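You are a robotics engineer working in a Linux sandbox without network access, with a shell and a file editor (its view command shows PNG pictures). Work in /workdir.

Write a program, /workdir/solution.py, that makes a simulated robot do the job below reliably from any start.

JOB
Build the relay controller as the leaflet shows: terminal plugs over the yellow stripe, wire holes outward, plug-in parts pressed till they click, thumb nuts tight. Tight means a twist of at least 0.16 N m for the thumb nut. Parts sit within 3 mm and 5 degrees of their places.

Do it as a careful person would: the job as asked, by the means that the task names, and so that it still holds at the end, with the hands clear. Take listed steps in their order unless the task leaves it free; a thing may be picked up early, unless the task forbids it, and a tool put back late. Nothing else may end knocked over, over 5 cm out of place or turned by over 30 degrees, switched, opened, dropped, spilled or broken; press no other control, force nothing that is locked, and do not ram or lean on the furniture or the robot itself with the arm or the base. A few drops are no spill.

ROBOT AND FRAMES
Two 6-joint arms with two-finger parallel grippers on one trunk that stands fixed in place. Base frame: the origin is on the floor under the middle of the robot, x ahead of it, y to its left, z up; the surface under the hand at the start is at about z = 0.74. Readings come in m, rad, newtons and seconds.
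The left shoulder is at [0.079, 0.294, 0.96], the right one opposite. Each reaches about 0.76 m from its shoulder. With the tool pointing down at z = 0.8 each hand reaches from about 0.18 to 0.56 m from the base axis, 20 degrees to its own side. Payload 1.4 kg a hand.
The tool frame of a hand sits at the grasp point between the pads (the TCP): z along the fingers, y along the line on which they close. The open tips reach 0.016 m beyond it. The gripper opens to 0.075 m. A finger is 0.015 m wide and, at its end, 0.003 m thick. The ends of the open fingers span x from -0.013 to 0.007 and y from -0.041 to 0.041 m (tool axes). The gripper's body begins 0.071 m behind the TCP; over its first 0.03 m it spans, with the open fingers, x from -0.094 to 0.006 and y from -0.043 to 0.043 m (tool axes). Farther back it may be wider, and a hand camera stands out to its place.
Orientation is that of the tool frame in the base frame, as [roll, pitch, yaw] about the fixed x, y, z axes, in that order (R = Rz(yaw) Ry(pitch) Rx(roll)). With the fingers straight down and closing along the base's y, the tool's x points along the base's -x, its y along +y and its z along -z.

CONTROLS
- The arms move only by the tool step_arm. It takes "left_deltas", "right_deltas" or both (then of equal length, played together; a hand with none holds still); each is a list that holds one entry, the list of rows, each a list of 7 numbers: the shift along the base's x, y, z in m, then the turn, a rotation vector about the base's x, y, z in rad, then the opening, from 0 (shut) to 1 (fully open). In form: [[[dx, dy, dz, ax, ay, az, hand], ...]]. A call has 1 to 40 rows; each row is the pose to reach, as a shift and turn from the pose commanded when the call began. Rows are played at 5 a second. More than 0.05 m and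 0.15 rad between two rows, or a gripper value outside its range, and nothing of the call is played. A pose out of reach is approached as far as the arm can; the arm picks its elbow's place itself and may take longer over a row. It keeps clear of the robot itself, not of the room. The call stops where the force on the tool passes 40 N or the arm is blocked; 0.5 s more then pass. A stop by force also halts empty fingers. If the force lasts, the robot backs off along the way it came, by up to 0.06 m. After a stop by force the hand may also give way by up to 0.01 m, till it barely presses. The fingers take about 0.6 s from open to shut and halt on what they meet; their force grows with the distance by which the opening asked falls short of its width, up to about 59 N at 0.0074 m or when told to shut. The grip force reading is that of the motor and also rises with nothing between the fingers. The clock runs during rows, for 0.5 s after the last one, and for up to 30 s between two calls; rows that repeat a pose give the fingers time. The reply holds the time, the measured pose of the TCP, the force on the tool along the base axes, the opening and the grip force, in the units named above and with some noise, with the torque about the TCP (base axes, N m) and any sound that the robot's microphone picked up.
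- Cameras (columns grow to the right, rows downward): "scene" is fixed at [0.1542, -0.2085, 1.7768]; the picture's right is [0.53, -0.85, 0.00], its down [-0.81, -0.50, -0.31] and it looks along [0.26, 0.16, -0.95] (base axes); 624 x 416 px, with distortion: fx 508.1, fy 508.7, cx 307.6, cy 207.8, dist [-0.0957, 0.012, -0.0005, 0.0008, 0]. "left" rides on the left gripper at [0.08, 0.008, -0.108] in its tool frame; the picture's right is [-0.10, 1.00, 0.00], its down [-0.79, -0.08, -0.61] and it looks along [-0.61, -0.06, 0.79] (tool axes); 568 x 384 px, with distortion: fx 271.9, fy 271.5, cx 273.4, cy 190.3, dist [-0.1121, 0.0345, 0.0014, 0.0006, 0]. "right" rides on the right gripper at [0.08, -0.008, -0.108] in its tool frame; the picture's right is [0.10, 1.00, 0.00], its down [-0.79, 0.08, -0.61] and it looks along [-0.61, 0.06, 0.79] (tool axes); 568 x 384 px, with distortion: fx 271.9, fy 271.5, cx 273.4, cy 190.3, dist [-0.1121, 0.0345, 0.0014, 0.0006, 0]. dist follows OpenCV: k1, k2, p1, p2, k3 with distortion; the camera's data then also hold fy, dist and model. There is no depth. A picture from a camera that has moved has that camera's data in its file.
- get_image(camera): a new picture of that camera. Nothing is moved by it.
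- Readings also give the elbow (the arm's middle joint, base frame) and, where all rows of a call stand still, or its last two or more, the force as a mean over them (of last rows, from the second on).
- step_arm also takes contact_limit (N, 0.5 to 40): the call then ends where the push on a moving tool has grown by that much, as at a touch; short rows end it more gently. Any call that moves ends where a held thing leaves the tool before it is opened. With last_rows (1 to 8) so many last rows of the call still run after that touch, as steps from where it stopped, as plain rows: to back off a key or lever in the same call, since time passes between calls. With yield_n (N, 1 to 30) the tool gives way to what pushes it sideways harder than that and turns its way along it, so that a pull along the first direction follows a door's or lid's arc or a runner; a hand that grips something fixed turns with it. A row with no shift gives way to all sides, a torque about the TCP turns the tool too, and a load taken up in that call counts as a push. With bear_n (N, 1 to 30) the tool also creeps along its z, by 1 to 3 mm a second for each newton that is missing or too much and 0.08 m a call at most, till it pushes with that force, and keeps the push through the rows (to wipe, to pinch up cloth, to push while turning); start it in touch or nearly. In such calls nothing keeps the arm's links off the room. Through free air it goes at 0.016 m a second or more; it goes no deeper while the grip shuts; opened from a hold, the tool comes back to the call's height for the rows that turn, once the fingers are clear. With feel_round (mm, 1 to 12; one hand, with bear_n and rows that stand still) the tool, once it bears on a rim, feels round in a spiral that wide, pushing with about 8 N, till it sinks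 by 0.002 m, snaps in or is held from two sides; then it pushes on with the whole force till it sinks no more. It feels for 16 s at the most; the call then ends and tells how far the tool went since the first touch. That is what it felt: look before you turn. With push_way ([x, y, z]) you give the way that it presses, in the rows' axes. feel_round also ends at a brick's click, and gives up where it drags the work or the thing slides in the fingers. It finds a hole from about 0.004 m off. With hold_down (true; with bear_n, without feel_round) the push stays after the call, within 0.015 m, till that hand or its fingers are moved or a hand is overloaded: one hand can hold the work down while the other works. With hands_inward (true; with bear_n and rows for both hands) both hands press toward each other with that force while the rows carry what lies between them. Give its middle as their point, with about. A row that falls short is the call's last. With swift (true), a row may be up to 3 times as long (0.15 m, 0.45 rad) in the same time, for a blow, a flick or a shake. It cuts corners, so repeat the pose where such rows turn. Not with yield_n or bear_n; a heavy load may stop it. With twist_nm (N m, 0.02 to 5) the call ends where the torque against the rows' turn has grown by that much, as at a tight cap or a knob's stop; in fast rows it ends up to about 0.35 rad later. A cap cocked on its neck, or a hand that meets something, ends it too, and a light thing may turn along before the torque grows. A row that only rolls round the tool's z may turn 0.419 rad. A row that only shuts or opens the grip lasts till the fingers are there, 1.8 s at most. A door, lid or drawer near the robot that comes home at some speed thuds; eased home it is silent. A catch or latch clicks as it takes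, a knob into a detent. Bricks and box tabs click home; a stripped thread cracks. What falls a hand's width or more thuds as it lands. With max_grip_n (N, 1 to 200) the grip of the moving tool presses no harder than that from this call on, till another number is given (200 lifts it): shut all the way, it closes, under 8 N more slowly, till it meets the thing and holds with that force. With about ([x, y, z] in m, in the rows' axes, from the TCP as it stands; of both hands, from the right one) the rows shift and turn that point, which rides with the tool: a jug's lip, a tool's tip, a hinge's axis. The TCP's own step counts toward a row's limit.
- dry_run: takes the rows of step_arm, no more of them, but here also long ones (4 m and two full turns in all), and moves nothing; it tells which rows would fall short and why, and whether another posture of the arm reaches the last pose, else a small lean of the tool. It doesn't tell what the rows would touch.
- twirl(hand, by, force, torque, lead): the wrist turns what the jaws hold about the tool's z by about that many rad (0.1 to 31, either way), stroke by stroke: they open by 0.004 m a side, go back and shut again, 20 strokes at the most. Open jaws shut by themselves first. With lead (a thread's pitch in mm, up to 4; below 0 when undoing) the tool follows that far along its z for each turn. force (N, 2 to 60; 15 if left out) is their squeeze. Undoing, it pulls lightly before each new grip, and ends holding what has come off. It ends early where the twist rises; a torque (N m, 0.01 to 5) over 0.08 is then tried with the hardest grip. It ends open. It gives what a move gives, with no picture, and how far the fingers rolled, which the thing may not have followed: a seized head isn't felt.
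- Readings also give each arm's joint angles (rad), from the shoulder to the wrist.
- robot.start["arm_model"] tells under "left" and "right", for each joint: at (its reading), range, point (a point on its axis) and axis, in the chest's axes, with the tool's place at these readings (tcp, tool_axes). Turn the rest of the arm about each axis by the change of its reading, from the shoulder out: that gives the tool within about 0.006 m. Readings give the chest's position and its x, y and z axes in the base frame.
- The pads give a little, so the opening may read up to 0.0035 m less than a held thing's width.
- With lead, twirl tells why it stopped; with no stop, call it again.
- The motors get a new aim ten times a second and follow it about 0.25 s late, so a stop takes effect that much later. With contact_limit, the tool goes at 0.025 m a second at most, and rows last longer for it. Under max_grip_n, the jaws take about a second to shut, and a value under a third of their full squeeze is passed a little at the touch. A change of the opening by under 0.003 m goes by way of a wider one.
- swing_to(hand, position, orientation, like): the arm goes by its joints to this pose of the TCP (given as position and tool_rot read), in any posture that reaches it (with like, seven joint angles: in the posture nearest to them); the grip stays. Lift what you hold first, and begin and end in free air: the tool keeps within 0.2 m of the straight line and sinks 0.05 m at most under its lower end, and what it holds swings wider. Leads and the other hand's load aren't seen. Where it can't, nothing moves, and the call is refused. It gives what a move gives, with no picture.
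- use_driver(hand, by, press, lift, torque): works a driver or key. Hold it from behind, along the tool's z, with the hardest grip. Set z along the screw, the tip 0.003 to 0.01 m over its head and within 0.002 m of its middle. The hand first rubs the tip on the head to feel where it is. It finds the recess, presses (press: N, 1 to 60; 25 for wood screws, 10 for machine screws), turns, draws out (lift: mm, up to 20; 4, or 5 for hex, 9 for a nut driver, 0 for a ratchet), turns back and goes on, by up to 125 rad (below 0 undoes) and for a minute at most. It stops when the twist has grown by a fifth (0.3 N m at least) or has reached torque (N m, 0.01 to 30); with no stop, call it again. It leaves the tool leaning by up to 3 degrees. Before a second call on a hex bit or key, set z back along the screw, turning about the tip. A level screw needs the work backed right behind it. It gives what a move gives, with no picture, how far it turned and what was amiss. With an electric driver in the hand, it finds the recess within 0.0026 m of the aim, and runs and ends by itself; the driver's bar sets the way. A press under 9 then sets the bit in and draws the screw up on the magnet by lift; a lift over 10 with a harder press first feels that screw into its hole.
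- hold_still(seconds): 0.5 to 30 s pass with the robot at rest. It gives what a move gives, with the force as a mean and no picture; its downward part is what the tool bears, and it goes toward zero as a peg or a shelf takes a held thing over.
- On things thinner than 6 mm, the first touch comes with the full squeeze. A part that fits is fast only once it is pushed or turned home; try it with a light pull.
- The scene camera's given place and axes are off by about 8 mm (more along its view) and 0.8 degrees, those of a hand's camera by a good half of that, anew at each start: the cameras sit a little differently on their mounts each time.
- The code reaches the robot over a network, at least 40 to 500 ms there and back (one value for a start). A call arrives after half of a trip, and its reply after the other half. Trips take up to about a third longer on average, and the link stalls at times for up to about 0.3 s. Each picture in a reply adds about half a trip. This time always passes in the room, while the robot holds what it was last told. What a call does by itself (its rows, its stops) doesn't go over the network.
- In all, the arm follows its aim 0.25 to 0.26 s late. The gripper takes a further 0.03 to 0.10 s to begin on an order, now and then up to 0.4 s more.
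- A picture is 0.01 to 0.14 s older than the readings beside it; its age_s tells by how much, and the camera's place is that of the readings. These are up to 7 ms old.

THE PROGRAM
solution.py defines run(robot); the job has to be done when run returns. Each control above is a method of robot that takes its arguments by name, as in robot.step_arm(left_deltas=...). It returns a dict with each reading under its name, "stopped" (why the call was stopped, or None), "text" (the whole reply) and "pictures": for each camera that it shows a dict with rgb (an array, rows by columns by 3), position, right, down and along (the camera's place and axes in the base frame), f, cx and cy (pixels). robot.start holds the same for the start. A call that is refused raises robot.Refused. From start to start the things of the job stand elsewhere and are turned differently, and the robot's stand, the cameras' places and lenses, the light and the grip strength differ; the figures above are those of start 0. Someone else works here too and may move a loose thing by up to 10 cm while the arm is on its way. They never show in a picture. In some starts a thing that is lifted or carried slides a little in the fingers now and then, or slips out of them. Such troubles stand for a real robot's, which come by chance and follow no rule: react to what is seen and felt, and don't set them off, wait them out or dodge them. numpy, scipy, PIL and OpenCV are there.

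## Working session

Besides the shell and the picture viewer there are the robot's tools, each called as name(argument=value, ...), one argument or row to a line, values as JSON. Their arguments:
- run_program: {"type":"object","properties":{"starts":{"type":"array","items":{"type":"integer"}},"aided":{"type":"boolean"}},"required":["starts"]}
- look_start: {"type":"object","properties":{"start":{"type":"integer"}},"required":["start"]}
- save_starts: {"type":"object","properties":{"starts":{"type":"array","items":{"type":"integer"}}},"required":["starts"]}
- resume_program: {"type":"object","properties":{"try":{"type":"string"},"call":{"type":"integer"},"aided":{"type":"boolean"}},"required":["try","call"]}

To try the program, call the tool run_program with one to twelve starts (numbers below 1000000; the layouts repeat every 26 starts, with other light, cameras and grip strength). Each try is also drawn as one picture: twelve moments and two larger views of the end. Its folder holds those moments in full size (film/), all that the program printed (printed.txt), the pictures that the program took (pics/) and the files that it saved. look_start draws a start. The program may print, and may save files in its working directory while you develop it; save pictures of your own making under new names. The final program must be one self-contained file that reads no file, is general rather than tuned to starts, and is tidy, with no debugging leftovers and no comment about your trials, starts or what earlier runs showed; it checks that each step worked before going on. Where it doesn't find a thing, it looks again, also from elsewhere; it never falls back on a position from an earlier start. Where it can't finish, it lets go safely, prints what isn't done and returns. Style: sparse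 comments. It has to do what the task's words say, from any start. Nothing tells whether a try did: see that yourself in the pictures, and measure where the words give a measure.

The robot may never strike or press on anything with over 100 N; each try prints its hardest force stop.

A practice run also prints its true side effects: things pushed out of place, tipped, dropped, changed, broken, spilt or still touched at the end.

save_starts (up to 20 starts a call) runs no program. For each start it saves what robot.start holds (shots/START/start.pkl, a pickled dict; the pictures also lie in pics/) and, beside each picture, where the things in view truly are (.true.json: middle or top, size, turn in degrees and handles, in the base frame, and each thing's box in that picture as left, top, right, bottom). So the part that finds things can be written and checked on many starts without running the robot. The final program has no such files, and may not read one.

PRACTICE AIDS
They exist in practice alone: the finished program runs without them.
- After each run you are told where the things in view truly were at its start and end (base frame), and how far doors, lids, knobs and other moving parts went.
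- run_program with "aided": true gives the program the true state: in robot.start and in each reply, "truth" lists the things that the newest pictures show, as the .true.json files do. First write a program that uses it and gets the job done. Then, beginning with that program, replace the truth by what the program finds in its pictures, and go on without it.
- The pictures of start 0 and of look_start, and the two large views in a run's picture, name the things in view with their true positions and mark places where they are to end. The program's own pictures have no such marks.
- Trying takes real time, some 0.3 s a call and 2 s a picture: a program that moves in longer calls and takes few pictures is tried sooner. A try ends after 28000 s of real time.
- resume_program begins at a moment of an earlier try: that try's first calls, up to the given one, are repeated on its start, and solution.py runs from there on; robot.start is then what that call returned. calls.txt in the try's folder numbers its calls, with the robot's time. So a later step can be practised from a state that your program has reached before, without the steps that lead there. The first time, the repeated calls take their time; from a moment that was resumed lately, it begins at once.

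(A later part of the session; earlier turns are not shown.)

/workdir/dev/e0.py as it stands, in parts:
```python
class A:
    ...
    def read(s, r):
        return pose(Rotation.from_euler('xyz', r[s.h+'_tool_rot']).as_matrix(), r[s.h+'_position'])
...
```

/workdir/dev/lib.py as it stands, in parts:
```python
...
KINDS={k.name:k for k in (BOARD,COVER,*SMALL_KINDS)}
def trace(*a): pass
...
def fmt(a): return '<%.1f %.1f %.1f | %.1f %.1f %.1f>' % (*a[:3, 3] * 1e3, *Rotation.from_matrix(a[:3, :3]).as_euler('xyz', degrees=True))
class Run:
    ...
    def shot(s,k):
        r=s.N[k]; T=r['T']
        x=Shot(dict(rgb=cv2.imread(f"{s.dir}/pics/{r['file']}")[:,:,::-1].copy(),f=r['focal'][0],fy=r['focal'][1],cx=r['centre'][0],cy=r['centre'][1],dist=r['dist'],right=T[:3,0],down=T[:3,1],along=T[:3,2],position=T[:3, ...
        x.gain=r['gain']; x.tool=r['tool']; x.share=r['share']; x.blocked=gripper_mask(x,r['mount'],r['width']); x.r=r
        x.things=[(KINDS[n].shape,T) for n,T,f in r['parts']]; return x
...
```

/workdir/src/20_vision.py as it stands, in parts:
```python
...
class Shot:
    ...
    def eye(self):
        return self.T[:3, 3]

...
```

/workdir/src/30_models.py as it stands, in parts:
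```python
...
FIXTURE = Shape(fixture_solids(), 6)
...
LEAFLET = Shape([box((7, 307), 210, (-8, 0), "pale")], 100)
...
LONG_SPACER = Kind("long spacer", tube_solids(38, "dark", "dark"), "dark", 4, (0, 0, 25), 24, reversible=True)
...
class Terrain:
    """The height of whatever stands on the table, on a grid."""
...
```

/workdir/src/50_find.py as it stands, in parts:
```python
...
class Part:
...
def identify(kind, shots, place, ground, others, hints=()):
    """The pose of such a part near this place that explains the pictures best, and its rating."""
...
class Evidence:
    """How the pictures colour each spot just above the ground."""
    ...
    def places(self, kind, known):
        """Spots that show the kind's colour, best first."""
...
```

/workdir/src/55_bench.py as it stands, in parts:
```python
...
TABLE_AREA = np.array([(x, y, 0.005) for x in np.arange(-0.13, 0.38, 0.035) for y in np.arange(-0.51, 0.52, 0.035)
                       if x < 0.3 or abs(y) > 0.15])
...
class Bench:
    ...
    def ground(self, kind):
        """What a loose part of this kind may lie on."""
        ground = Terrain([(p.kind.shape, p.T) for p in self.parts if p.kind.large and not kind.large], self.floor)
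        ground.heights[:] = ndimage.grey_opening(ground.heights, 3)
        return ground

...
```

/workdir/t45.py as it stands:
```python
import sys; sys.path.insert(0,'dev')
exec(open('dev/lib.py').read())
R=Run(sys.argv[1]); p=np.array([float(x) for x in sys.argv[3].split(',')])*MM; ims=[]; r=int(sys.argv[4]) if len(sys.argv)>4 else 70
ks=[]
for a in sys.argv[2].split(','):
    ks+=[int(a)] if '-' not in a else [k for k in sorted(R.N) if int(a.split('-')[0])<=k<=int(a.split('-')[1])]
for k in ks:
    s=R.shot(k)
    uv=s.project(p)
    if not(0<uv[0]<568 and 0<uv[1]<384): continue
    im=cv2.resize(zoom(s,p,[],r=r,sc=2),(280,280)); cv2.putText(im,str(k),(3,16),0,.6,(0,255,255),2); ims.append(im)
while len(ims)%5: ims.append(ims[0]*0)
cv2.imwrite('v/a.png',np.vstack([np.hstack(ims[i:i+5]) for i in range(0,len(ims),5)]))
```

```bash
cd /workdir; cat src/20_vision.py
```

```text
# ---------------------------------------------------------------- colours

GAMMA = 2.0
MAT_RGB = np.array([0.43, 0.59, 0.73], np.float32)
# Soft bounds of hue (degrees), saturation and value, once the picture is balanced on the mat.
COLOURS = {
    "mat": ((192, 199, 213, 219), (0.16, 0.27, 0.55, 0.68), (0.25, 0.42, 9, 10)),
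    "pale": (None, (-1, 0, 0.17, 0.3), (0.27, 0.42, 9, 10)),
    "white": (None, (-1, 0, 0.15, 0.3), (0.55, 0.72, 9, 10)),
    "nylon": (None, (-1, 0, 0.15, 0.28), (0.22, 0.36, 9, 10)),
    "metal": (None, (-1, 0, 0.25, 0.45), (-2, -1, 9, 10)),
    "black": (None, (-2, -1, 2, 3), (-1, 0, 0.13, 0.25)),
    "dark": (None, (-1, 0, 0.5, 0.85), (-1, 0, 0.36, 0.55)),
    "red": ((-28, -15, 6, 12), (0.3, 0.45, 1, 2), (0.12, 0.22, 9, 10)),
    "orange": ((8, 14, 27, 33), (0.25, 0.42, 1, 2), (0.14, 0.25, 9, 10)),
    "amber": ((28, 34, 54, 66), (0.18, 0.34, 1, 2), (0.16, 0.28, 9, 10)),
    "green": ((85, 110, 160, 178), (0.1, 0.24, 1, 2), (0.08, 0.16, 9, 10)),
    "navy": ((211, 218, 240, 258), (0.3, 0.45, 1, 2), (0.1, 0.2, 9, 10)),
    "any": (None, (-2, -1, 2, 3), (-2, -1, 9, 10)),
}
COLOUR_NAMES = list(COLOURS)


def likeness(hsv, colour):
    hue, sat, val = COLOURS[colour]
    band = (0, 1, 1, 0)
    out = np.interp(hsv[..., 1], sat, band) * np.interp(hsv[..., 2], val, band)
    if hue:
        out *= np.interp(wrap(hsv[..., 0] - hue[1], 360) + hue[1], hue, band)
    return out


def to_hsv(rgb):
    flat = np.ascontiguousarray(rgb, np.float32).reshape(1, -1, 3)
    return cv2.cvtColor(flat, cv2.COLOR_RGB2HSV).reshape(rgb.shape) if flat.size else rgb


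def likeness_each(hsv, colour_ids):
    out = np.zeros(hsv.shape[:-1])
    for c in np.unique(colour_ids):
        out[colour_ids == c] = likeness(hsv[colour_ids == c], COLOUR_NAMES[c])
    return out


# ---------------------------------------------------------------- shapes

def box(xs, ys, zs, colour, outside="any", weight=1.0):
    """A block between bounds in mm; a single number stands for that far to both sides."""
    bounds = np.array([(-b, b) if np.isscalar(b) else sorted(b) for b in (xs, ys, zs)], float) * MM
    return dict(middle=bounds.mean(1), half=np.diff(bounds)[:, 0] / 2, axis=-1,
                colour=colour, outside=outside, weight=weight)


def rod(a, b, radius, span, colour, outside="any", weight=1.0, axis=2):
    bounds = [(a - radius, a + radius), (b - radius, b + radius)]
    bounds.insert(axis, span)
    return dict(box(*bounds, colour, outside, weight), axis=axis)


class Shape:
    """Blocks and rods with sample points along their edges; flat ones are markings."""

    def __init__(self, solids, spacing):
        self.middle, self.half, self.axis, self.weight = (
            np.array([s[key] for s in solids]) for key in ("middle", "half", "axis", "weight"))
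        self.colour, self.outside = (
            np.array([COLOUR_NAMES.index(s[key]) for s in solids]) for key in ("colour", "outside"))
        self.thick = self.half.min(1) > 0
        self.low, self.high = (self.middle - self.half).min(0), (self.middle + self.half).max(0)
        rows = [(i, *row) for i in range(len(solids)) if self.weight[i] > 0 for row in self.edge_rows(i, spacing * MM)]
        self.owner, self.at, self.along, self.side_a, self.side_b, self.curved = map(np.array, zip(*rows))
        self.centre, self.size = (self.low + self.high) / 2, self.high - self.low
        self.corners = np.array(list(itertools.product(*zip(self.low, self.high))))

    def hull(self, i, grow):
        return self.middle[i] + np.array(list(itertools.product((1, -1), repeat=3))) * (self.half[i] + grow)

    def facing(self, i):
        k = np.argmin(self.half[i])
        return np.eye(3)[k] * (1 if self.middle[i, k] >= 0 else -1)

    def edge_rows(self, i, spacing):
        half, axis, eye = self.half[i], self.axis[i], np.eye(3)

        def stations(k):
            n = max(1, round(2 * half[k] / spacing))
            return (2 * np.arange(n) + 1) / n - 1 if half[k] > 0 else []

        def ends(k):
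            return (-1, 1) if half[k] > 0 else (self.facing(i)[k],)

        if axis < 0:
            for k in range(3):
                a, b = (k + 1) % 3, (k + 2) % 3
                for t, sa, sb in itertools.product(stations(k), ends(a), ends(b)):
                    yield t * eye[k] + sa * eye[a] + sb * eye[b], eye[k], sa * eye[a], sb * eye[b], 0
            return
        a, b = eye[(axis + 1) % 3], eye[(axis + 2) % 3]
        n = max(8, round(2 * np.pi * (half @ a) / spacing))
        for angle, end in itertools.product(np.arange(n) * 2 * np.pi / n, ends(axis)):
            out = np.cos(angle) * a + np.sin(angle) * b
            yield out + end * eye[axis], np.cross(eye[axis], out), end * eye[axis], out, 0
        for t, side in itertools.product(stations(axis), (-1, 1)):
            yield t * eye[axis], eye[axis], a, a, side

    def entry(self, eye, rays, grow, solids):
        """For each ray and each of these solids, the share of the ray after which it enters; inf for a miss."""
        middle, half, axis = self.middle[solids], self.half[solids] + grow, self.axis[solids]
        origin, way = (eye - middle) / half, rays[:, None] / half + 1e-12
        t1, t2 = (-1 - origin) / way, (1 - origin) / way
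        near, far = np.minimum(t1, t2).max(-1), np.maximum(t1, t2).min(-1)
        for i in np.flatnonzero(axis >= 0):
            o, w = np.delete(origin[i], axis[i]), np.delete(way[:, i], axis[i], 1)
            a, b = (w * w).sum(1), w @ o
            root = np.sqrt(np.maximum(b * b - a * (o @ o - 1), 0))
            near[:, i], far[:, i] = np.maximum(near[:, i], (-b - root) / a), np.minimum(far[:, i], (root - b) / a)
        return np.where((near < far) & (far > 0), near, np.inf)

    def hides(self, eye, points, grow=0.0):
        rays = points - eye
        return self.entry(eye, rays, grow, self.thick).min(1) < 1 - (0.0007 + 2 * grow) / norm(rays)

    def edges(self, eye):
        """The visible edge samples: solid, point, direction, outward side, whether on the solid's outline."""
        at, a, b = self.at.copy(), self.side_a.copy(), self.side_b.copy()
        middle, half = self.middle[self.owner], self.half[self.owner]
        c = self.curved != 0
        a[c] = b[c] = unit(np.cross(self.along[c], eye - middle[c])) * self.curved[c, None]
        at[c] += a[c]
        points = middle + at * half
        view = unit(eye - points)
        cos_a, cos_b = (a * view).sum(1), (b * view).sum(1)
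        flat = ~self.thick[self.owner]
        face = np.where((np.abs(a) * half).sum(1) == 0, cos_a, cos_b)
        seen = np.where(flat, face > 0.2, c | (np.maximum(cos_a, cos_b) > 0.05))
        outline = flat | c | (np.minimum(cos_a, cos_b) <= 0)
        seen &= outline | (np.minimum(cos_a, cos_b) > 0.15)
        out = (a + b) * (half > 0)
        k = np.flatnonzero(seen)
        k = k[~self.hides(eye, points[k])]
        return self.owner[k], points[k], self.along[k], out[k], outline[k]


class Paint:
    """Sample points on a shape's surface, with the colour that each should show."""

    def __init__(self, shape, spacing):
        rows = [(i, *row) for i in range(len(shape.half)) for row in self.patches(shape, i, spacing * MM)]
        owner, points, normals, areas = map(np.array, zip(*rows))
        keep = shape.colour[owner] != COLOUR_NAMES.index("any")
        for i, (middle, half, axis) in enumerate(zip(shape.middle, shape.half, shape.axis)):
            at = (points + 0.1 * MM * normals - middle) / (half + (0 if shape.thick[i] else 0.7 * MM))
            inside = (abs(at).max(1) < 1) & (axis < 0 or norm(np.delete(at, axis, 1)) < 1)
            keep &= ~inside | (owner == i) | (~shape.thick[i] & (owner > i))
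        self.points, self.normals, self.areas = points[keep], normals[keep], areas[keep]
        self.colours = shape.colour[owner[keep]]
        self.marks = (~shape.thick & (shape.outside != COLOUR_NAMES.index("any")))[owner[keep]]

    @staticmethod
    def patches(shape, i, spacing):
        middle, half, axis, eye = shape.middle[i], shape.half[i], shape.axis[i], np.eye(3)
        n = np.maximum(1, np.rint(2 * half / spacing)).astype(int)
        stations, step = [(2 * np.arange(m) + 1) / m - 1 for m in n], 2 * half / n
        for normal in (np.r_[eye, -eye] if shape.thick[i] else [shape.facing(i)]):
            k = np.argmax(abs(normal))
            a, b = (k + 1) % 3, (k + 2) % 3
            for u, v in itertools.product(stations[a], stations[b]):
                if axis < 0 or (k == axis and u * u + v * v < 0.9):
                    yield middle + (normal + u * eye[a] + v * eye[b]) * half, normal, step[a] * step[b]
        if axis >= 0 and shape.thick[i]:
            a, b = (axis + 1) % 3, (axis + 2) % 3
            for angle, t in itertools.product(np.arange(3 * n[a]) * 2 * np.pi / (3 * n[a]), stations[axis]):
                normal = np.cos(angle) * eye[a] + np.sin(angle) * eye[b]
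                yield middle + (normal + t * eye[axis]) * half, normal, step[a] * step[axis]

    def score(self, shots, poses, others=()):
        """For each pose, the area in pixels with the right colour, and all the area in view."""
        world = self.points @ np.swapaxes(poses[:, :3, :3], 1, 2) + poses[:, None, :3, 3]
        normals = self.normals @ np.swapaxes(poses[:, :3, :3], 1, 2)
        areas = self.areas * np.where(self.marks, 0.2, 1)
        telling = (self.colours != COLOUR_NAMES.index("nylon")) | (normals[..., 2] > 0.5)
        right, seen = np.zeros((2, len(poses)))
        for shot in shots:
            view = shot.eye - world
            distance = norm(view)
            facing = (view * normals).sum(-1) / distance
            i, k = np.nonzero((facing > 0.15) & telling)
            uv = shot.project(world[i, k])
            area = areas[k] * facing[i, k] * (shot.focal[0] / distance[i, k]) ** 2 * shot.sees(world[i, k], others, uv)
            seen += np.bincount(i, area, len(poses))
            for colour in np.unique(self.colours):
                m = self.colours[k] == colour
                right += np.bincount(i[m], area[m] * shot.like(COLOUR_NAMES[colour], uv[m]), len(poses))
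        return right, seen

    def contrast(self, shots, T, others=()):
        """How clearly the markings in view differ from the faces that bear them; below 0 if they don't."""
        world, normals = apply(T, self.points), self.normals @ T[:3, :3].T
        total = weight = 0
        for shot in shots:
            view = shot.eye - world
            facing = (unit(view) * normals).sum(1)
            seen, rgb = (facing > 0.3) & shot.sees(world, others), shot.colours(shot.project(world))
            alike = 0.4 + 0.6 * likeness_each(to_hsv(rgb), self.colours)
            for normal in np.unique(self.normals[self.marks & seen], axis=0):
                face = seen & (self.normals @ normal > 0.99)
                mark, plain = face & self.marks, face & ~self.marks
                if plain.sum() >= 3:
                    ground = np.median(rgb[plain], 0)
                    area = (self.areas * facing * (shot.focal[0] / norm(view)) ** 2)[mark].sum()
                    differs = np.minimum(norm(rgb[mark] - ground) / (0.05 + ground.max()), 0.5)
                    total += area * ((differs * alike[mark]).mean() - 0.11)
                    weight += area
        return total / (weight + 10)

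    def rating(self, shots, T, others=()):
        right, seen = self.score(shots, T[None], others)
        return right[0] / (seen[0] + 20) * (1 + 1.5 * self.contrast(shots, T, others))


# ---------------------------------------------------------------- pictures

class Shot:
    """A picture with its camera's pose; blocked marks the pixels that show the gripper."""

    def __init__(self, picture):
        self.raw = picture["rgb"]
        self.gain = np.full(3, 1 / 255, np.float32)
        self.focal = np.array([picture["f"], picture.get("fy", picture["f"])])
        self.centre = np.array([picture["cx"], picture["cy"]])
        self.dist = np.array(picture.get("dist", np.zeros(5)), float)
        axes = np.column_stack([picture["right"], picture["down"], picture["along"]])
        self.T = pose(Rotation.from_matrix(axes).as_matrix(), picture["position"])
        self.blocked = np.zeros(self.raw.shape[:2], bool)
        self.layers = {}

    @property
    def eye(self):
        return self.T[:3, 3]

    def pixels(self, local):
        xy = local[..., :2] / np.maximum(local[..., 2:], 1e-3)
        r2 = np.minimum((xy ** 2).sum(-1, keepdims=True), 4)
        k1, k2, p1, p2, k3 = self.dist
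        skew = 2 * xy * (xy @ [p2, p1])[..., None] + r2 * [p2, p1]
        return (xy * (1 + r2 * (k1 + r2 * (k2 + r2 * k3))) + np.clip(skew, -1, 1)) * self.focal + self.centre

    def project(self, points):
        return self.pixels(apply(inv(self.T), points))

    def rays(self, uv):
        K = np.array([[self.focal[0], 0, self.centre[0]], [0, self.focal[1], self.centre[1]], [0, 0, 1]])
        xy = cv2.undistortPoints(np.reshape(uv, (-1, 1, 2)).astype(float), K, self.dist)[:, 0]
        return unit(np.c_[xy, np.ones(len(xy))]) @ self.T[:3, :3].T

    def on_level(self, uv, z):
        rays = self.rays(uv)
        return self.eye + rays * ((z - self.eye[2]) / np.minimum(rays[:, 2:], -1e-3))

    def shows(self, uv, border=3):
        h, w = self.blocked.shape
        u, v = np.rint(uv[..., 0]).astype(int), np.rint(uv[..., 1]).astype(int)
        inside = (u >= border) & (u < w - border) & (v >= border) & (v < h - border)
        return inside & ~self.blocked[v.clip(0, h - 1), u.clip(0, w - 1)]

    def sees(self, points, others=(), uv=None):
        seen = self.shows(self.project(points) if uv is None else uv)
        for shape, T in others:
            ray, gap = unit(points[seen] - self.eye), apply(T, shape.centre) - self.eye
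            near = seen.copy()
            near[seen] = gap @ gap - (ray @ gap) ** 2 < shape.size @ shape.size / 4
            if near.any():
                back = inv(T)
                seen[near] = ~shape.hides(apply(back, self.eye), apply(back, points[near]), 0.0007)
        return seen

    def without(self, hulls):
        """The same picture with these convex bodies blocked."""
        mask = np.uint8(self.blocked)
        for hull in hulls:
            local = apply(inv(self.T), (hull[:, None] + hull).reshape(-1, 3) / 2)
            local = local[local[:, 2] > 0.5 * norm(local[:, :2])]
            if len(local) > 2:
                cv2.fillConvexPoly(mask, cv2.convexHull(np.int32(np.rint(self.pixels(local)))), 1)
        view = copy.copy(self)
        view.blocked = mask > 0
        return view

    def like(self, colour, uv):
        if colour not in self.layers:
            self.layers[colour] = np.uint8(255 * self.layer(colour))
        h, w = self.blocked.shape
        u, v = np.rint(uv[..., 0]).astype(int), np.rint(uv[..., 1]).astype(int)
        return self.layers[colour][v.clip(0, h - 1), u.clip(0, w - 1)] / 255

    def layer(self, colour):
        hsv = self.hsv()
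        layer = likeness(hsv, colour)
        if colour == "nylon":
            # Nylon has the table's colour, so it also has to stand out from what is round it.
            grey = hsv[..., 2] * (1 - hsv[..., 1])
            size = 2 * round(0.012 * self.focal[0] / max(self.eye[2], 0.12)) + 3
            diagonal = np.eye(size, dtype=np.uint8)
            lines = (diagonal, diagonal[::-1].copy(), np.ones((1, size), np.uint8), np.ones((size, 1), np.uint8))
            ground = np.max([cv2.morphologyEx(grey, cv2.MORPH_OPEN, line) for line in lines], 0)
            layer *= np.interp(grey / (ground + 0.03), (1.0, 1.25), (0, 1))
        return layer

    def colours(self, uv):
        grid = np.float32(uv).reshape(len(uv), -1, 2)
        found = cv2.remap(self.raw, grid, None, cv2.INTER_LINEAR, borderMode=cv2.BORDER_REPLICATE)
        return found.reshape(uv.shape[:-1] + (3,)) * self.gain

    def hsv(self):
        return to_hsv(cv2.GaussianBlur(self.raw, (0, 0), 0.6) * self.gain)

    def balance(self, points=None):
        """Scales the colours so that the mat gets its known colour; False if too little of it shows."""
        if points is None:
            rgb = self.raw[::4, ::4].reshape(-1, 3).astype(np.float32)
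        else:
            uv = self.project(points)
            rgb = (self.colours(uv) / self.gain)[self.shows(uv)]
        hue, sat, val = to_hsv(rgb).T
        blue = (abs(hue - 208) < 22) & (sat > 0.22) & (sat < 0.65) & (val > 50)
        if blue.sum() < 25:
            return False
        self.gain = MAT_RGB / np.median(rgb[blue], 0)
        return True


class Matches:
    """Edge samples of a shape, each paired with the edge that the picture shows across it."""

    def __init__(self, shot, shape, T, reach, others=()):
        self.shot = shot
        owner, points, along, out, outline = shape.edges(apply(inv(T), shot.eye))
        world = apply(T, points)
        uv = shot.project(world)
        tangent = unit(shot.project(world + 1e-4 * along @ T[:3, :3].T) - uv)
        normal = tangent[:, ::-1] * [1, -1]
        normal *= np.sign(((shot.project(world + 1e-4 * out @ T[:3, :3].T) - uv) * normal).sum(1))[:, None]
        keep = shot.sees(world, others, uv)
        self.owner, self.points, self.normal, self.outline, uv, tangent = (
            a[keep] for a in (owner, points, normal, outline, uv, tangent))
        self.worth = shape.weight[self.owner] * np.where(self.outline, 1, 0.5)
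        self.target, self.weight = uv, np.zeros(len(uv))
        if len(uv):
            self.search(shape, uv, tangent, reach)

    def search(self, shape, uv, tangent, reach):
        steps = np.arange(-np.ceil(reach) - 3, np.ceil(reach) + 4)
        line = uv[:, None] + steps[:, None] * self.normal[:, None]
        rgb = sum(self.shot.colours(line + t * tangent[:, None]) for t in (-1, 0, 1)) / 3
        slope = norm(rgb[:, 2:] - rgb[:, :-2])
        before, here, after = slope[:, 1:-3], slope[:, 2:-2], slope[:, 3:-1]
        hsv = to_hsv(rgb)
        inner = likeness_each(hsv, shape.colour[self.owner])
        outer = likeness_each(hsv, np.where(self.outline, shape.outside[self.owner], shape.colour[self.owner]))
        fit = np.maximum(inner[:, 1:-5], inner[:, 2:-4]) * np.maximum(outer[:, 5:-1], outer[:, 6:])
        fit *= 1 - 0.5 * inner[:, 6:] * self.outline[:, None]
        contrast = here / (0.15 + rgb[:, 3:-3].max(-1))
        quality = fit * contrast ** 2 / (contrast ** 2 + 0.01) * (here >= before) * (here > after)
        quality *= self.shot.shows(line[:, 3:-3])
        best = np.argmax(quality * np.exp(-0.7 * (steps[3:-3] / reach) ** 2), 1)
        k = np.arange(len(uv)), best
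        light = rgb[k[0][:, None], best[:, None] + np.arange(1, 6)] ** GAMMA
        before, here, after = norm(light[:, 2:] - light[:, :-2]).T
        offset = steps[3:-3][best] + np.clip(0.5 * (after - before) / np.maximum(2 * here - after - before, 1e-6), -1, 1)
        self.weight = np.where(quality[k] > 0.1, np.minimum(1.5 * quality[k], 1), 0) * self.worth
        self.target = uv + np.where(self.weight > 0, offset, 0)[:, None] * self.normal

    def misses(self, T, camera=None):
        local = apply(inv(self.shot.T if camera is None else camera) @ T, self.points)
        return ((self.shot.pixels(local) - self.target) * self.normal).sum(1)

    def slopes(self, T, about, camera=None):
        """How the misses grow as the shape shifts and turns about a point, in base axes."""
        back = inv(self.shot.T if camera is None else camera)
        world = apply(T, self.points)
        local = apply(back, world)
        moved = self.shot.pixels(local[:, None] + 1e-5 * back[:3, :3].T) - self.shot.pixels(local)[:, None]
        grad = (moved * self.normal[:, None]).sum(-1) / 1e-5
        return np.c_[grad, np.cross(world - about, grad)]

    def support(self, T, camera=None):
        return (self.weight * np.exp(-0.5 * self.misses(T, camera) ** 2)).sum()


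def robust(misses, scale):
    return 1 / (1 + (misses / scale) ** 2) ** 2


def spread(shifts, turns):
    return np.diag(np.r_[np.broadcast_to(shifts, 3), np.broadcast_to(turns, 3)] ** 2)


def fit_camera(shots, scenery, reaches, doubt, others=(), least=5):
    """Fits the pose that these pictures share to shapes at known poses.

    Gives the pose, the information that the pictures hold on it, and the share of the edges found."""
    start = camera = shots[0].T
    prior = np.linalg.inv(doubt)
    for reach in reaches:
        found = [(Matches(shot_at(shot, camera), shape, T, reach, [*others, *(o for o in scenery if o[1] is not T)]), T)
                 for shape, T in scenery for shot in shots]
        for _ in range(3):
            J = -np.vstack([m.slopes(T, camera[:3, 3], camera) for m, T in found])
            misses = np.concatenate([m.misses(T, camera) for m, T in found])
            w = np.concatenate([m.weight for m, _ in found]) * robust(misses, 0.5 + 0.35 * reach)
            info = J.T @ (J * w[:, None])
            pull = J.T @ (w * misses) + prior @ offset_of(camera, start)
            camera = moved_by(camera, -np.linalg.solve(info + prior, pull))
    matched = sum(m.support(T, camera) for m, T in found)
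    return camera, info, matched / (sum(m.worth.sum() for m, _ in found) + least)


def fit_pose(shots, shape, T, reaches, doubt, others=(), prior=None):
    """Fits a shape's pose to the edges in the pictures; gives it with the share of the edges found."""
    to_centre = pose(p=shape.centre)
    start, pull = (T if prior is None else prior) @ to_centre, np.linalg.inv(doubt)
    for reach in reaches:
        found = [Matches(shot, shape, T, reach, others) for shot in shots]
        for _ in range(2):
            centre = T @ to_centre
            J = np.vstack([m.slopes(T, centre[:3, 3]) for m in found])
            misses = np.concatenate([m.misses(T) for m in found])
            w = np.concatenate([m.weight for m in found]) * robust(misses, 0.5 + 0.35 * reach)
            step = np.linalg.solve(J.T @ (J * w[:, None]) + pull, J.T @ (w * misses) + pull @ offset_of(centre, start))
            T = moved_by(centre, -step) @ inv(to_centre)
    return T, sum(m.support(T) for m in found) / (sum(m.worth.sum() for m in found) + 5)


def shot_at(shot, camera):
    view = copy.copy(shot)
    view.T = camera
    return view
```

```bash
cd /workdir; python t45.py 019_start142 0-66 153,95,19 70; python - <<'E'
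import sys; sys.path.insert(0,'dev')
exec(open('dev/lib.py').read())
R=Run('019_start142'); k=[k for k in sorted(R.N) if k>66][0]
for n,T,f in R.N[k]['parts']: print(n,fmt(T))
print(fmt(R.N[k]['leaflet']))
E
```

```text
board <-59.6 284.5 5.8 | -0.5 0.0 -12.2>
cover <-33.8 -280.1 8.5 | -0.0 0.4 -1.4>
relay <-112.3 138.5 2.0 | -90.0 0.0 143.2>
relay <258.1 335.5 -8.0 | -0.0 -0.0 98.9>
relay <79.6 255.9 0.0 | 0.0 0.0 127.6>
processor module <138.8 203.9 0.0 | -0.0 0.0 7.8>
green plug <156.5 150.9 20.8 | 180.0 0.0 102.4>
orange plug <186.3 369.4 0.0 | 0.0 0.0 120.1>
thumb nut <-2.1 -140.1 0.0 | 0.0 -0.0 -177.1>
thumb nut <-108.1 38.9 -8.0 | 0.0 -0.0 -149.0>
thumb nut <144.6 -283.9 0.0 | 0.0 -0.0 -146.4>
thumb nut <172.4 21.1 0.0 | 0.0 -0.0 -95.2>
long spacer <79.9 -377.8 0.0 | 0.0 -0.0 73.1>
long spacer <203.5 -311.9 0.1 | 0.0 -0.4 172.4>
long spacer <136.7 -352.8 0.0 | 0.0 -0.0 134.0>
long spacer <-145.5 -200.4 -6.1 | -0.0 -90.0 -90.0>
short spacer <96.9 -105.1 0.0 | 0.0 -0.0 160.5>
short spacer <229.6 -87.1 -8.0 | 0.0 -0.0 -90.0>
short spacer <151.8 -90.1 0.0 | -0.0 -0.0 -110.3>
short spacer <284.6 -251.8 -8.0 | 0.0 -0.0 -96.1>
<268.6 33.2 -8.0 | -0.0 -60.0 0.8>
```

View /workdir/v/a.png

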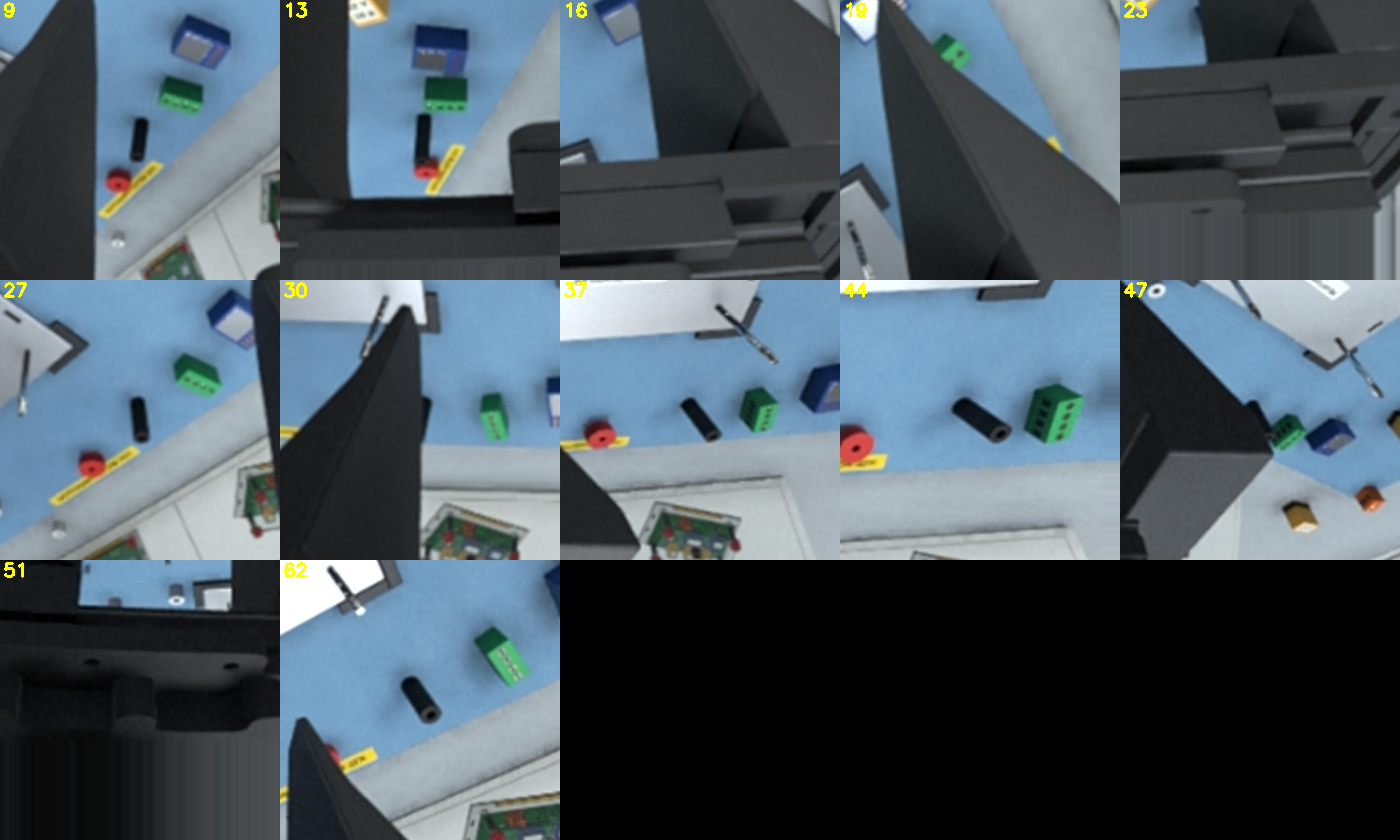

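```bash
cd /workdir; cat > t46.py <<'E'
import sys,time; sys.path.insert(0,'dev')
exec(open('dev/lib.py').read())
R=Run(sys.argv[1]); tr=open(R.dir+'/trace.txt').readline().split(); last=int(tr[2])
ks=[k for k in sorted(R.N) if k<=last]; S=[R.shot(k) for k in ks]; nxt=R.N[[k for k in sorted(R.N) if k>last][0]]
parts=[Part(KINDS[n],T) for n,T,f in nxt['parts'] if n not in('long spacer','short spacer')]
floor=Terrain([(FIXTURE,np.eye(4))]); ground=Terrain([(p.kind.shape,p.T) for p in parts if p.kind.large],floor)
ground.heights[:] = ndimage.grey_opening(ground.heights, 3)
known=[(FIXTURE,np.eye(4)),*[(p.kind.shape,p.T) for p in parts]]
ev=Evidence(S,TABLE_AREA.min(0)-.02,TABLE_AREA.max(0)+.02,floor,nxt['leaflet'])
for p in ev.places(LONG_SPACER,known)[:30]:
    t=time.time(); T,r=identify(LONG_SPACER,S,p,ground,known+[(LEAFLET,nxt['leaflet'])]); print(p*1e3,fmt(T),round(r,2),round(time.time()-t,1))
E
python t46.py 019_start142
```

```text
[-150. -182.    2.] <-145.5 -200.4 -6.1 | 0.0 -90.0 -90.0> 0.34 0.4
[-150. -238.    2.] <-145.3 -230.4 -8.5 | -0.0 -41.6 83.2> 0.13 0.4
[-150. -438.    2.] <-145.6 -424.5 -8.2 | -0.0 -76.4 89.6> 0.18 0.2
[ 202.   -310.     10.01] <203.6 -311.9 0.1 | -0.0 -0.4 176.4> 1.23 0.4
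[-150. -470.    2.] <-145.7 -442.1 -7.1 | 0.0 -88.6 90.4> 0.26 0.2
[-150. -386.    2.] <-145.2 -380.5 -9.7 | 0.0 -15.3 68.3> 0.12 0.4
[  78.   -378.     10.01] <79.9 -377.8 0.0 | 0.0 -0.0 75.6> 1.27 0.3
[ 138.   -354.     10.01] <136.7 -352.8 0.0 | 0.0 -0.0 140.6> 1.21 0.4
[-150. -338.    2.] <-145.6 -324.8 -6.6 | 0.0 -89.0 90.6> 0.26 0.4
[-146.  318.    2.] <-140.0 351.5 -1.6 | 0.0 -90.0 90.2> 0.3 0.3
[-150.  214.    2.] <-149.9 225.5 -1.6 | 101.4 -90.0 0.0> 0.1 0.3
[-150.  298.    2.] <-147.1 310.1 -10.6 | -0.0 -83.8 93.6> 0.33 0.3
[-150.  -94.    2.] <-145.8 -75.9 -8.0 | -0.0 -88.6 90.3> 0.24 0.4
[-150.  -38.    2.] <-145.9 -16.1 -9.0 | 0.0 -87.1 90.5> 0.25 0.4
[-150.  158.    2.] <-146.1 167.7 -12.7 | -0.0 -45.0 99.4> 0.17 0.3
[-146.  370.    2.] <-145.9 403.9 -9.8 | -0.0 -89.5 90.0> 0.32 0.3
[-146.  138.    2.] <-145.8 166.6 -9.1 | -0.0 -88.6 90.4> 0.25 0.2
[-146.   26.    2.] <-145.8 52.1 -8.7 | 0.0 -89.4 90.1> 0.29 0.3
[-146.   66.    2.] <-145.8 76.8 -8.2 | -0.0 -87.6 91.2> 0.23 0.3
[-150.   86.    2.] <-143.5 87.9 -6.2 | 0.0 -18.1 43.5> 0.05 0.3
[-150. -522.    2.] <-140.9 -499.8 -5.2 | -0.0 -78.9 23.6> 0.19 0.2
[ 334. -194.    2.] <312.3 -188.2 -9.1 | 0.0 -66.7 168.0> 0.27 0.3
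[-150.  434.    2.] <-145.9 424.7 -10.4 | 0.0 -89.9 -90.2> 0.27 0.2
[154.    94.    10.01] <152.7 94.9 0.0 | -0.0 -0.0 -108.6> 1.08 0.4
[-150. -126.    2.] <-145.9 -114.8 -8.4 | -0.0 -86.1 90.7> 0.25 0.4
[ 310. -190.    2.] <295.3 -187.9 -1.6 | 171.4 -90.0 0.0> 0.3 0.4
[-78.   346.    10.01] <-83.9 344.4 9.3 | -0.0 -84.1 172.5> 0.24 0.4
[-98. 198.   2.] <-125.9 202.0 -6.2 | -0.0 -77.3 178.1> 0.45 0.3
[-50.   262.    10.01] <-49.4 246.9 3.6 | -0.0 -79.2 -103.7> 0.46 0.4
[ -38.   -262.     10.01] <-66.4 -274.0 10.1 | 0.0 -86.8 -169.3> 0.06 0.4<sys>:0: UserWarning: Gimbal lock detected. Setting third angle to zero since it is not possible to uniquely determine all angles.
```

```bash
cd /workdir; grep -n -B2 -A1 "CUT\|MISHAP" runs/019_start137/trace.txt | cut -c1-330 | head -90; echo; grep -B2 -A2 "CUT" runs/019_start130/trace.txt | cut -c1-330
```

```text
76- 189  257.1 217 down [1.4 -1.4 -5.0]
77- 191  258.3 220 track 0.667 0.447 [-0.1 0.1 -0.1 0.0 -0.0 -0.1]
78: 191  258.3 220 MISHAP the fingers don't get round the short spacer
79- 199  269.6 229 inspect short spacer 2 0.724 1.367 <22.3 138.0 6.4 | 13.6 -90.0 0.0>
--
131- 287  390.6 323 ==== relay left 1.819 0.011 <95.9 367.9 0.0 | -0.0 -0.0 -93.4> <92.8 368.1 29.5 | -180.0 20.0 176.6>
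132- 293  399.4 330 track 0.754 0.000 [0.0 0.0 0.0 0.0 0.0 0.0]
133: 293  399.4 330 MISHAP the relay isn't where it was
134- 301  409.3 338 inspect relay 2 0.001 0.090 <103.6 381.8 -4.6 | -0.7 12.9 -139.3>
--
351- 682 1016.6 736 inspect thumb nut 4 0.494 0.304 <-120.2 -53.1 -8.0 | 0.0 -0.0 8.5>
352- 682 1016.6 736 ==== thumb nut right 3.337 0.007 <-120.2 -53.1 -8.0 | 0.0 -0.0 8.5> <-120.5 -52.4 11.1 | 180.0 5.0 113.5>
353: 685 1024.0 736 CUT None hort by 0.014 m and 0.0 rad) right joints allow a turn about the tool's z of: [0.349, -2.793] chest position: [-0.0001, -0.0001, 0.9602] chest axes: [[1.0, 0.0, 0.0], [0.0, 1.0, 0.0], [0.0, 0.0, 1.0]]
354: 685 1024.0 736 MISHAP the right arm was held up: None
355- 693 1032.8 748 inspect thumb nut 2 0.212 0.181 <-120.4 -53.0 -8.0 | -0.0 -0.0 -117.9>
--
357- 699 1045.0 754 inspect thumb nut 4 0.402 0.339 <-120.2 -53.1 -8.0 | 0.0 -0.0 -91.9>
358- 699 1045.0 754 ==== thumb nut right 2.924 0.007 <-120.2 -53.1 -8.0 | 0.0 -0.0 -91.9> <-120.7 -53.8 12.2 | -180.0 5.0 -121.9>
359: 701 1049.2 754 CUT None hort by 0.005 m and 0.0 rad) right joints allow a turn about the tool's z of: [2.618, -0.698] chest position: [-0.0001, -0.0001, 0.9602] chest axes: [[1.0, 0.0, 0.0], [0.0, 1.0, 0.0], [0.0, 0.0, 1.0]]
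360: 701 1049.2 754 MISHAP the right arm was held up: None
361- 709 1057.4 764 inspect thumb nut 2 0.198 0.154 <-120.4 -53.0 -8.0 | 0.0 -0.0 -81.1>
--
363- 715 1070.1 770 inspect thumb nut 4 0.398 0.331 <-120.4 -53.1 -8.0 | 0.0 -0.0 -150.0>
364- 715 1070.1 770 ==== thumb nut left 3.566 0.007 <-120.4 -53.1 -8.0 | 0.0 -0.0 -150.0> <-120.4 -50.8 10.3 | -180.0 15.0 90.0>
365: 720 1079.8 770 CUT None lbow: [0.1081, -0.336, 1.221] left joints allow a turn about the tool's z of: [0.524, -2.443] chest position: [-0.0001, -0.0001, 0.9602] chest axes: [[1.0, 0.0, 0.0], [0.0, 1.0, 0.0], [0.0, 0.0, 1.0]]
366: 720 1079.8 770 MISHAP the left arm was held up: None
367- 728 1093.0 784 inspect thumb nut 2 0.298 0.391 <-126.1 -61.0 -0.6 | -0.0 -86.5 -132.7>
--
373- 739 1108.3 795 miss [0.8 -2.7 1.1]
374- 743 1115.1 795 gripped 0.000 14.000
375: 743 1115.1 795 MISHAP the thumb nut isn't in the fingers
376- 762 1140.4 818 sought thumb nut [-0.1 -0.1 -0.0] <249.9 234.7 -8.0 | -0.0 -0.0 -89.7> <207.7 172.1 3.8 | 146.1 -90.0 0.0> <-120.3 -52.9 -8.0 | 0.0 -0.0 81.5>
--
379- 778 1162.9 835 inspect thumb nut 4 0.421 0.283 <-120.0 -53.2 -8.0 | 0.0 -0.0 -117.8>
380- 778 1162.9 835 ==== thumb nut right 3.821 0.007 <-120.0 -53.2 -8.0 | 0.0 -0.0 -117.8> <-120.0 -53.2 10.5 | 180.0 -0.0 -102.8>
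381: 781 1162.9 835 MISHAP the trunk is in the right arm's way
382- 788 1172.0 845 inspect thumb nut 2 0.294 0.305 <-122.0 -58.8 3.8 | 0.0 -90.0 -111.6>
--
384- 794 1181.8 851 inspect thumb nut 4 0.442 0.264 <-120.2 -53.2 -8.0 | 0.0 -0.0 4.3>
385- 794 1181.8 851 ==== thumb nut right 4.901 0.007 <-120.2 -53.2 -8.0 | 0.0 -0.0 4.3> <-120.6 -52.6 12.2 | 180.0 5.0 124.3>
386: 796 1187.7 851 CUT None hort by 0.007 m and 0.0 rad) right joints allow a turn about the tool's z of: [0.524, -2.618] chest position: [-0.0001, -0.0001, 0.9602] chest axes: [[1.0, 0.0, 0.0], [0.0, 1.0, 0.0], [0.0, 0.0, 1.0]]
387: 796 1187.7 851 MISHAP the right arm was held up: None
388- 804 1197.5 861 inspect thumb nut 2 0.180 0.131 <-120.3 -53.1 -8.0 | 0.0 -0.0 -90.9>
--
397- 820 1225.1 877 down [0.7 -0.4 -7.5]
398- 822 1226.2 880 track 0.737 0.754 [0.0 0.1 -0.0 0.0 0.0 -0.0]
399: 822 1226.2 880 MISHAP the fingers don't get round the thumb nut
400- 830 1234.5 888 inspect thumb nut 2 0.195 0.154 <-120.5 -53.0 -8.0 | 0.0 -0.0 -112.1>
--
509-1015 1613.7 1078 miss [-1.4 1.8 -1.4]
510-1019 1620.9 1078 gripped 0.000 23.600
511:1019 1620.9 1078 MISHAP the thumb nut isn't in the fingers
512-1037 1645.4 1100 sought thumb nut [0.2 0.2 0.0] <210.0 179.0 -6.3 | 0.0 -33.2 -176.5>

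 301  441.3 340 press 17 [-2.7 -2.7 3.5 0.2 0.3 -0.5] 
 302  441.3 342 sense 0.597 0.091 False [0.1 0.0 -0.0 0.0 0.2 -0.0] <35.9 -42.0 25.2 | -0.2 -0.6 179.6>
 303  443.6 342 CUT None w: [0.106, -0.335, 1.2209] left joints allow a turn about the tool's z of: [2.967, 0.0] chest position: [-0.0001, 0.0001, 0.9601] chest axes: [[1.0, 0.0, 0.0003], [0.0, 1.0, 0.0], [-0.0003, 0.0, 1.0]]
 303  443.6 342 press 24 [-8.5 2.6 -3.2 1.2 2.0 -0.7] 
 304  443.6 344 sense 0.105 0.090 False [0.1 0.0 0.0 0.0 0.2 0.0] <29.6 -37.7 18.7 | -1.2 -2.2 179.3>
 305  445.1 344 CUT None w: [0.106, -0.335, 1.2209] left joints allow a turn about the tool's z of: [2.967, 0.0] chest position: [-0.0001, 0.0001, 0.9601] chest axes: [[1.0, 0.0, 0.0003], [0.0, 1.0, 0.0], [-0.0003, 0.0, 1.0]]
 305  445.1 344 press 30 [-8.5 2.7 -3.2 1.1 2.2 -0.7] 
 306  445.1 346 sense 0.100 0.089 False [0.1 0.0 0.0 0.0 0.2 0.0] <29.4 -37.7 18.7 | -1.2 -2.4 179.3>
```

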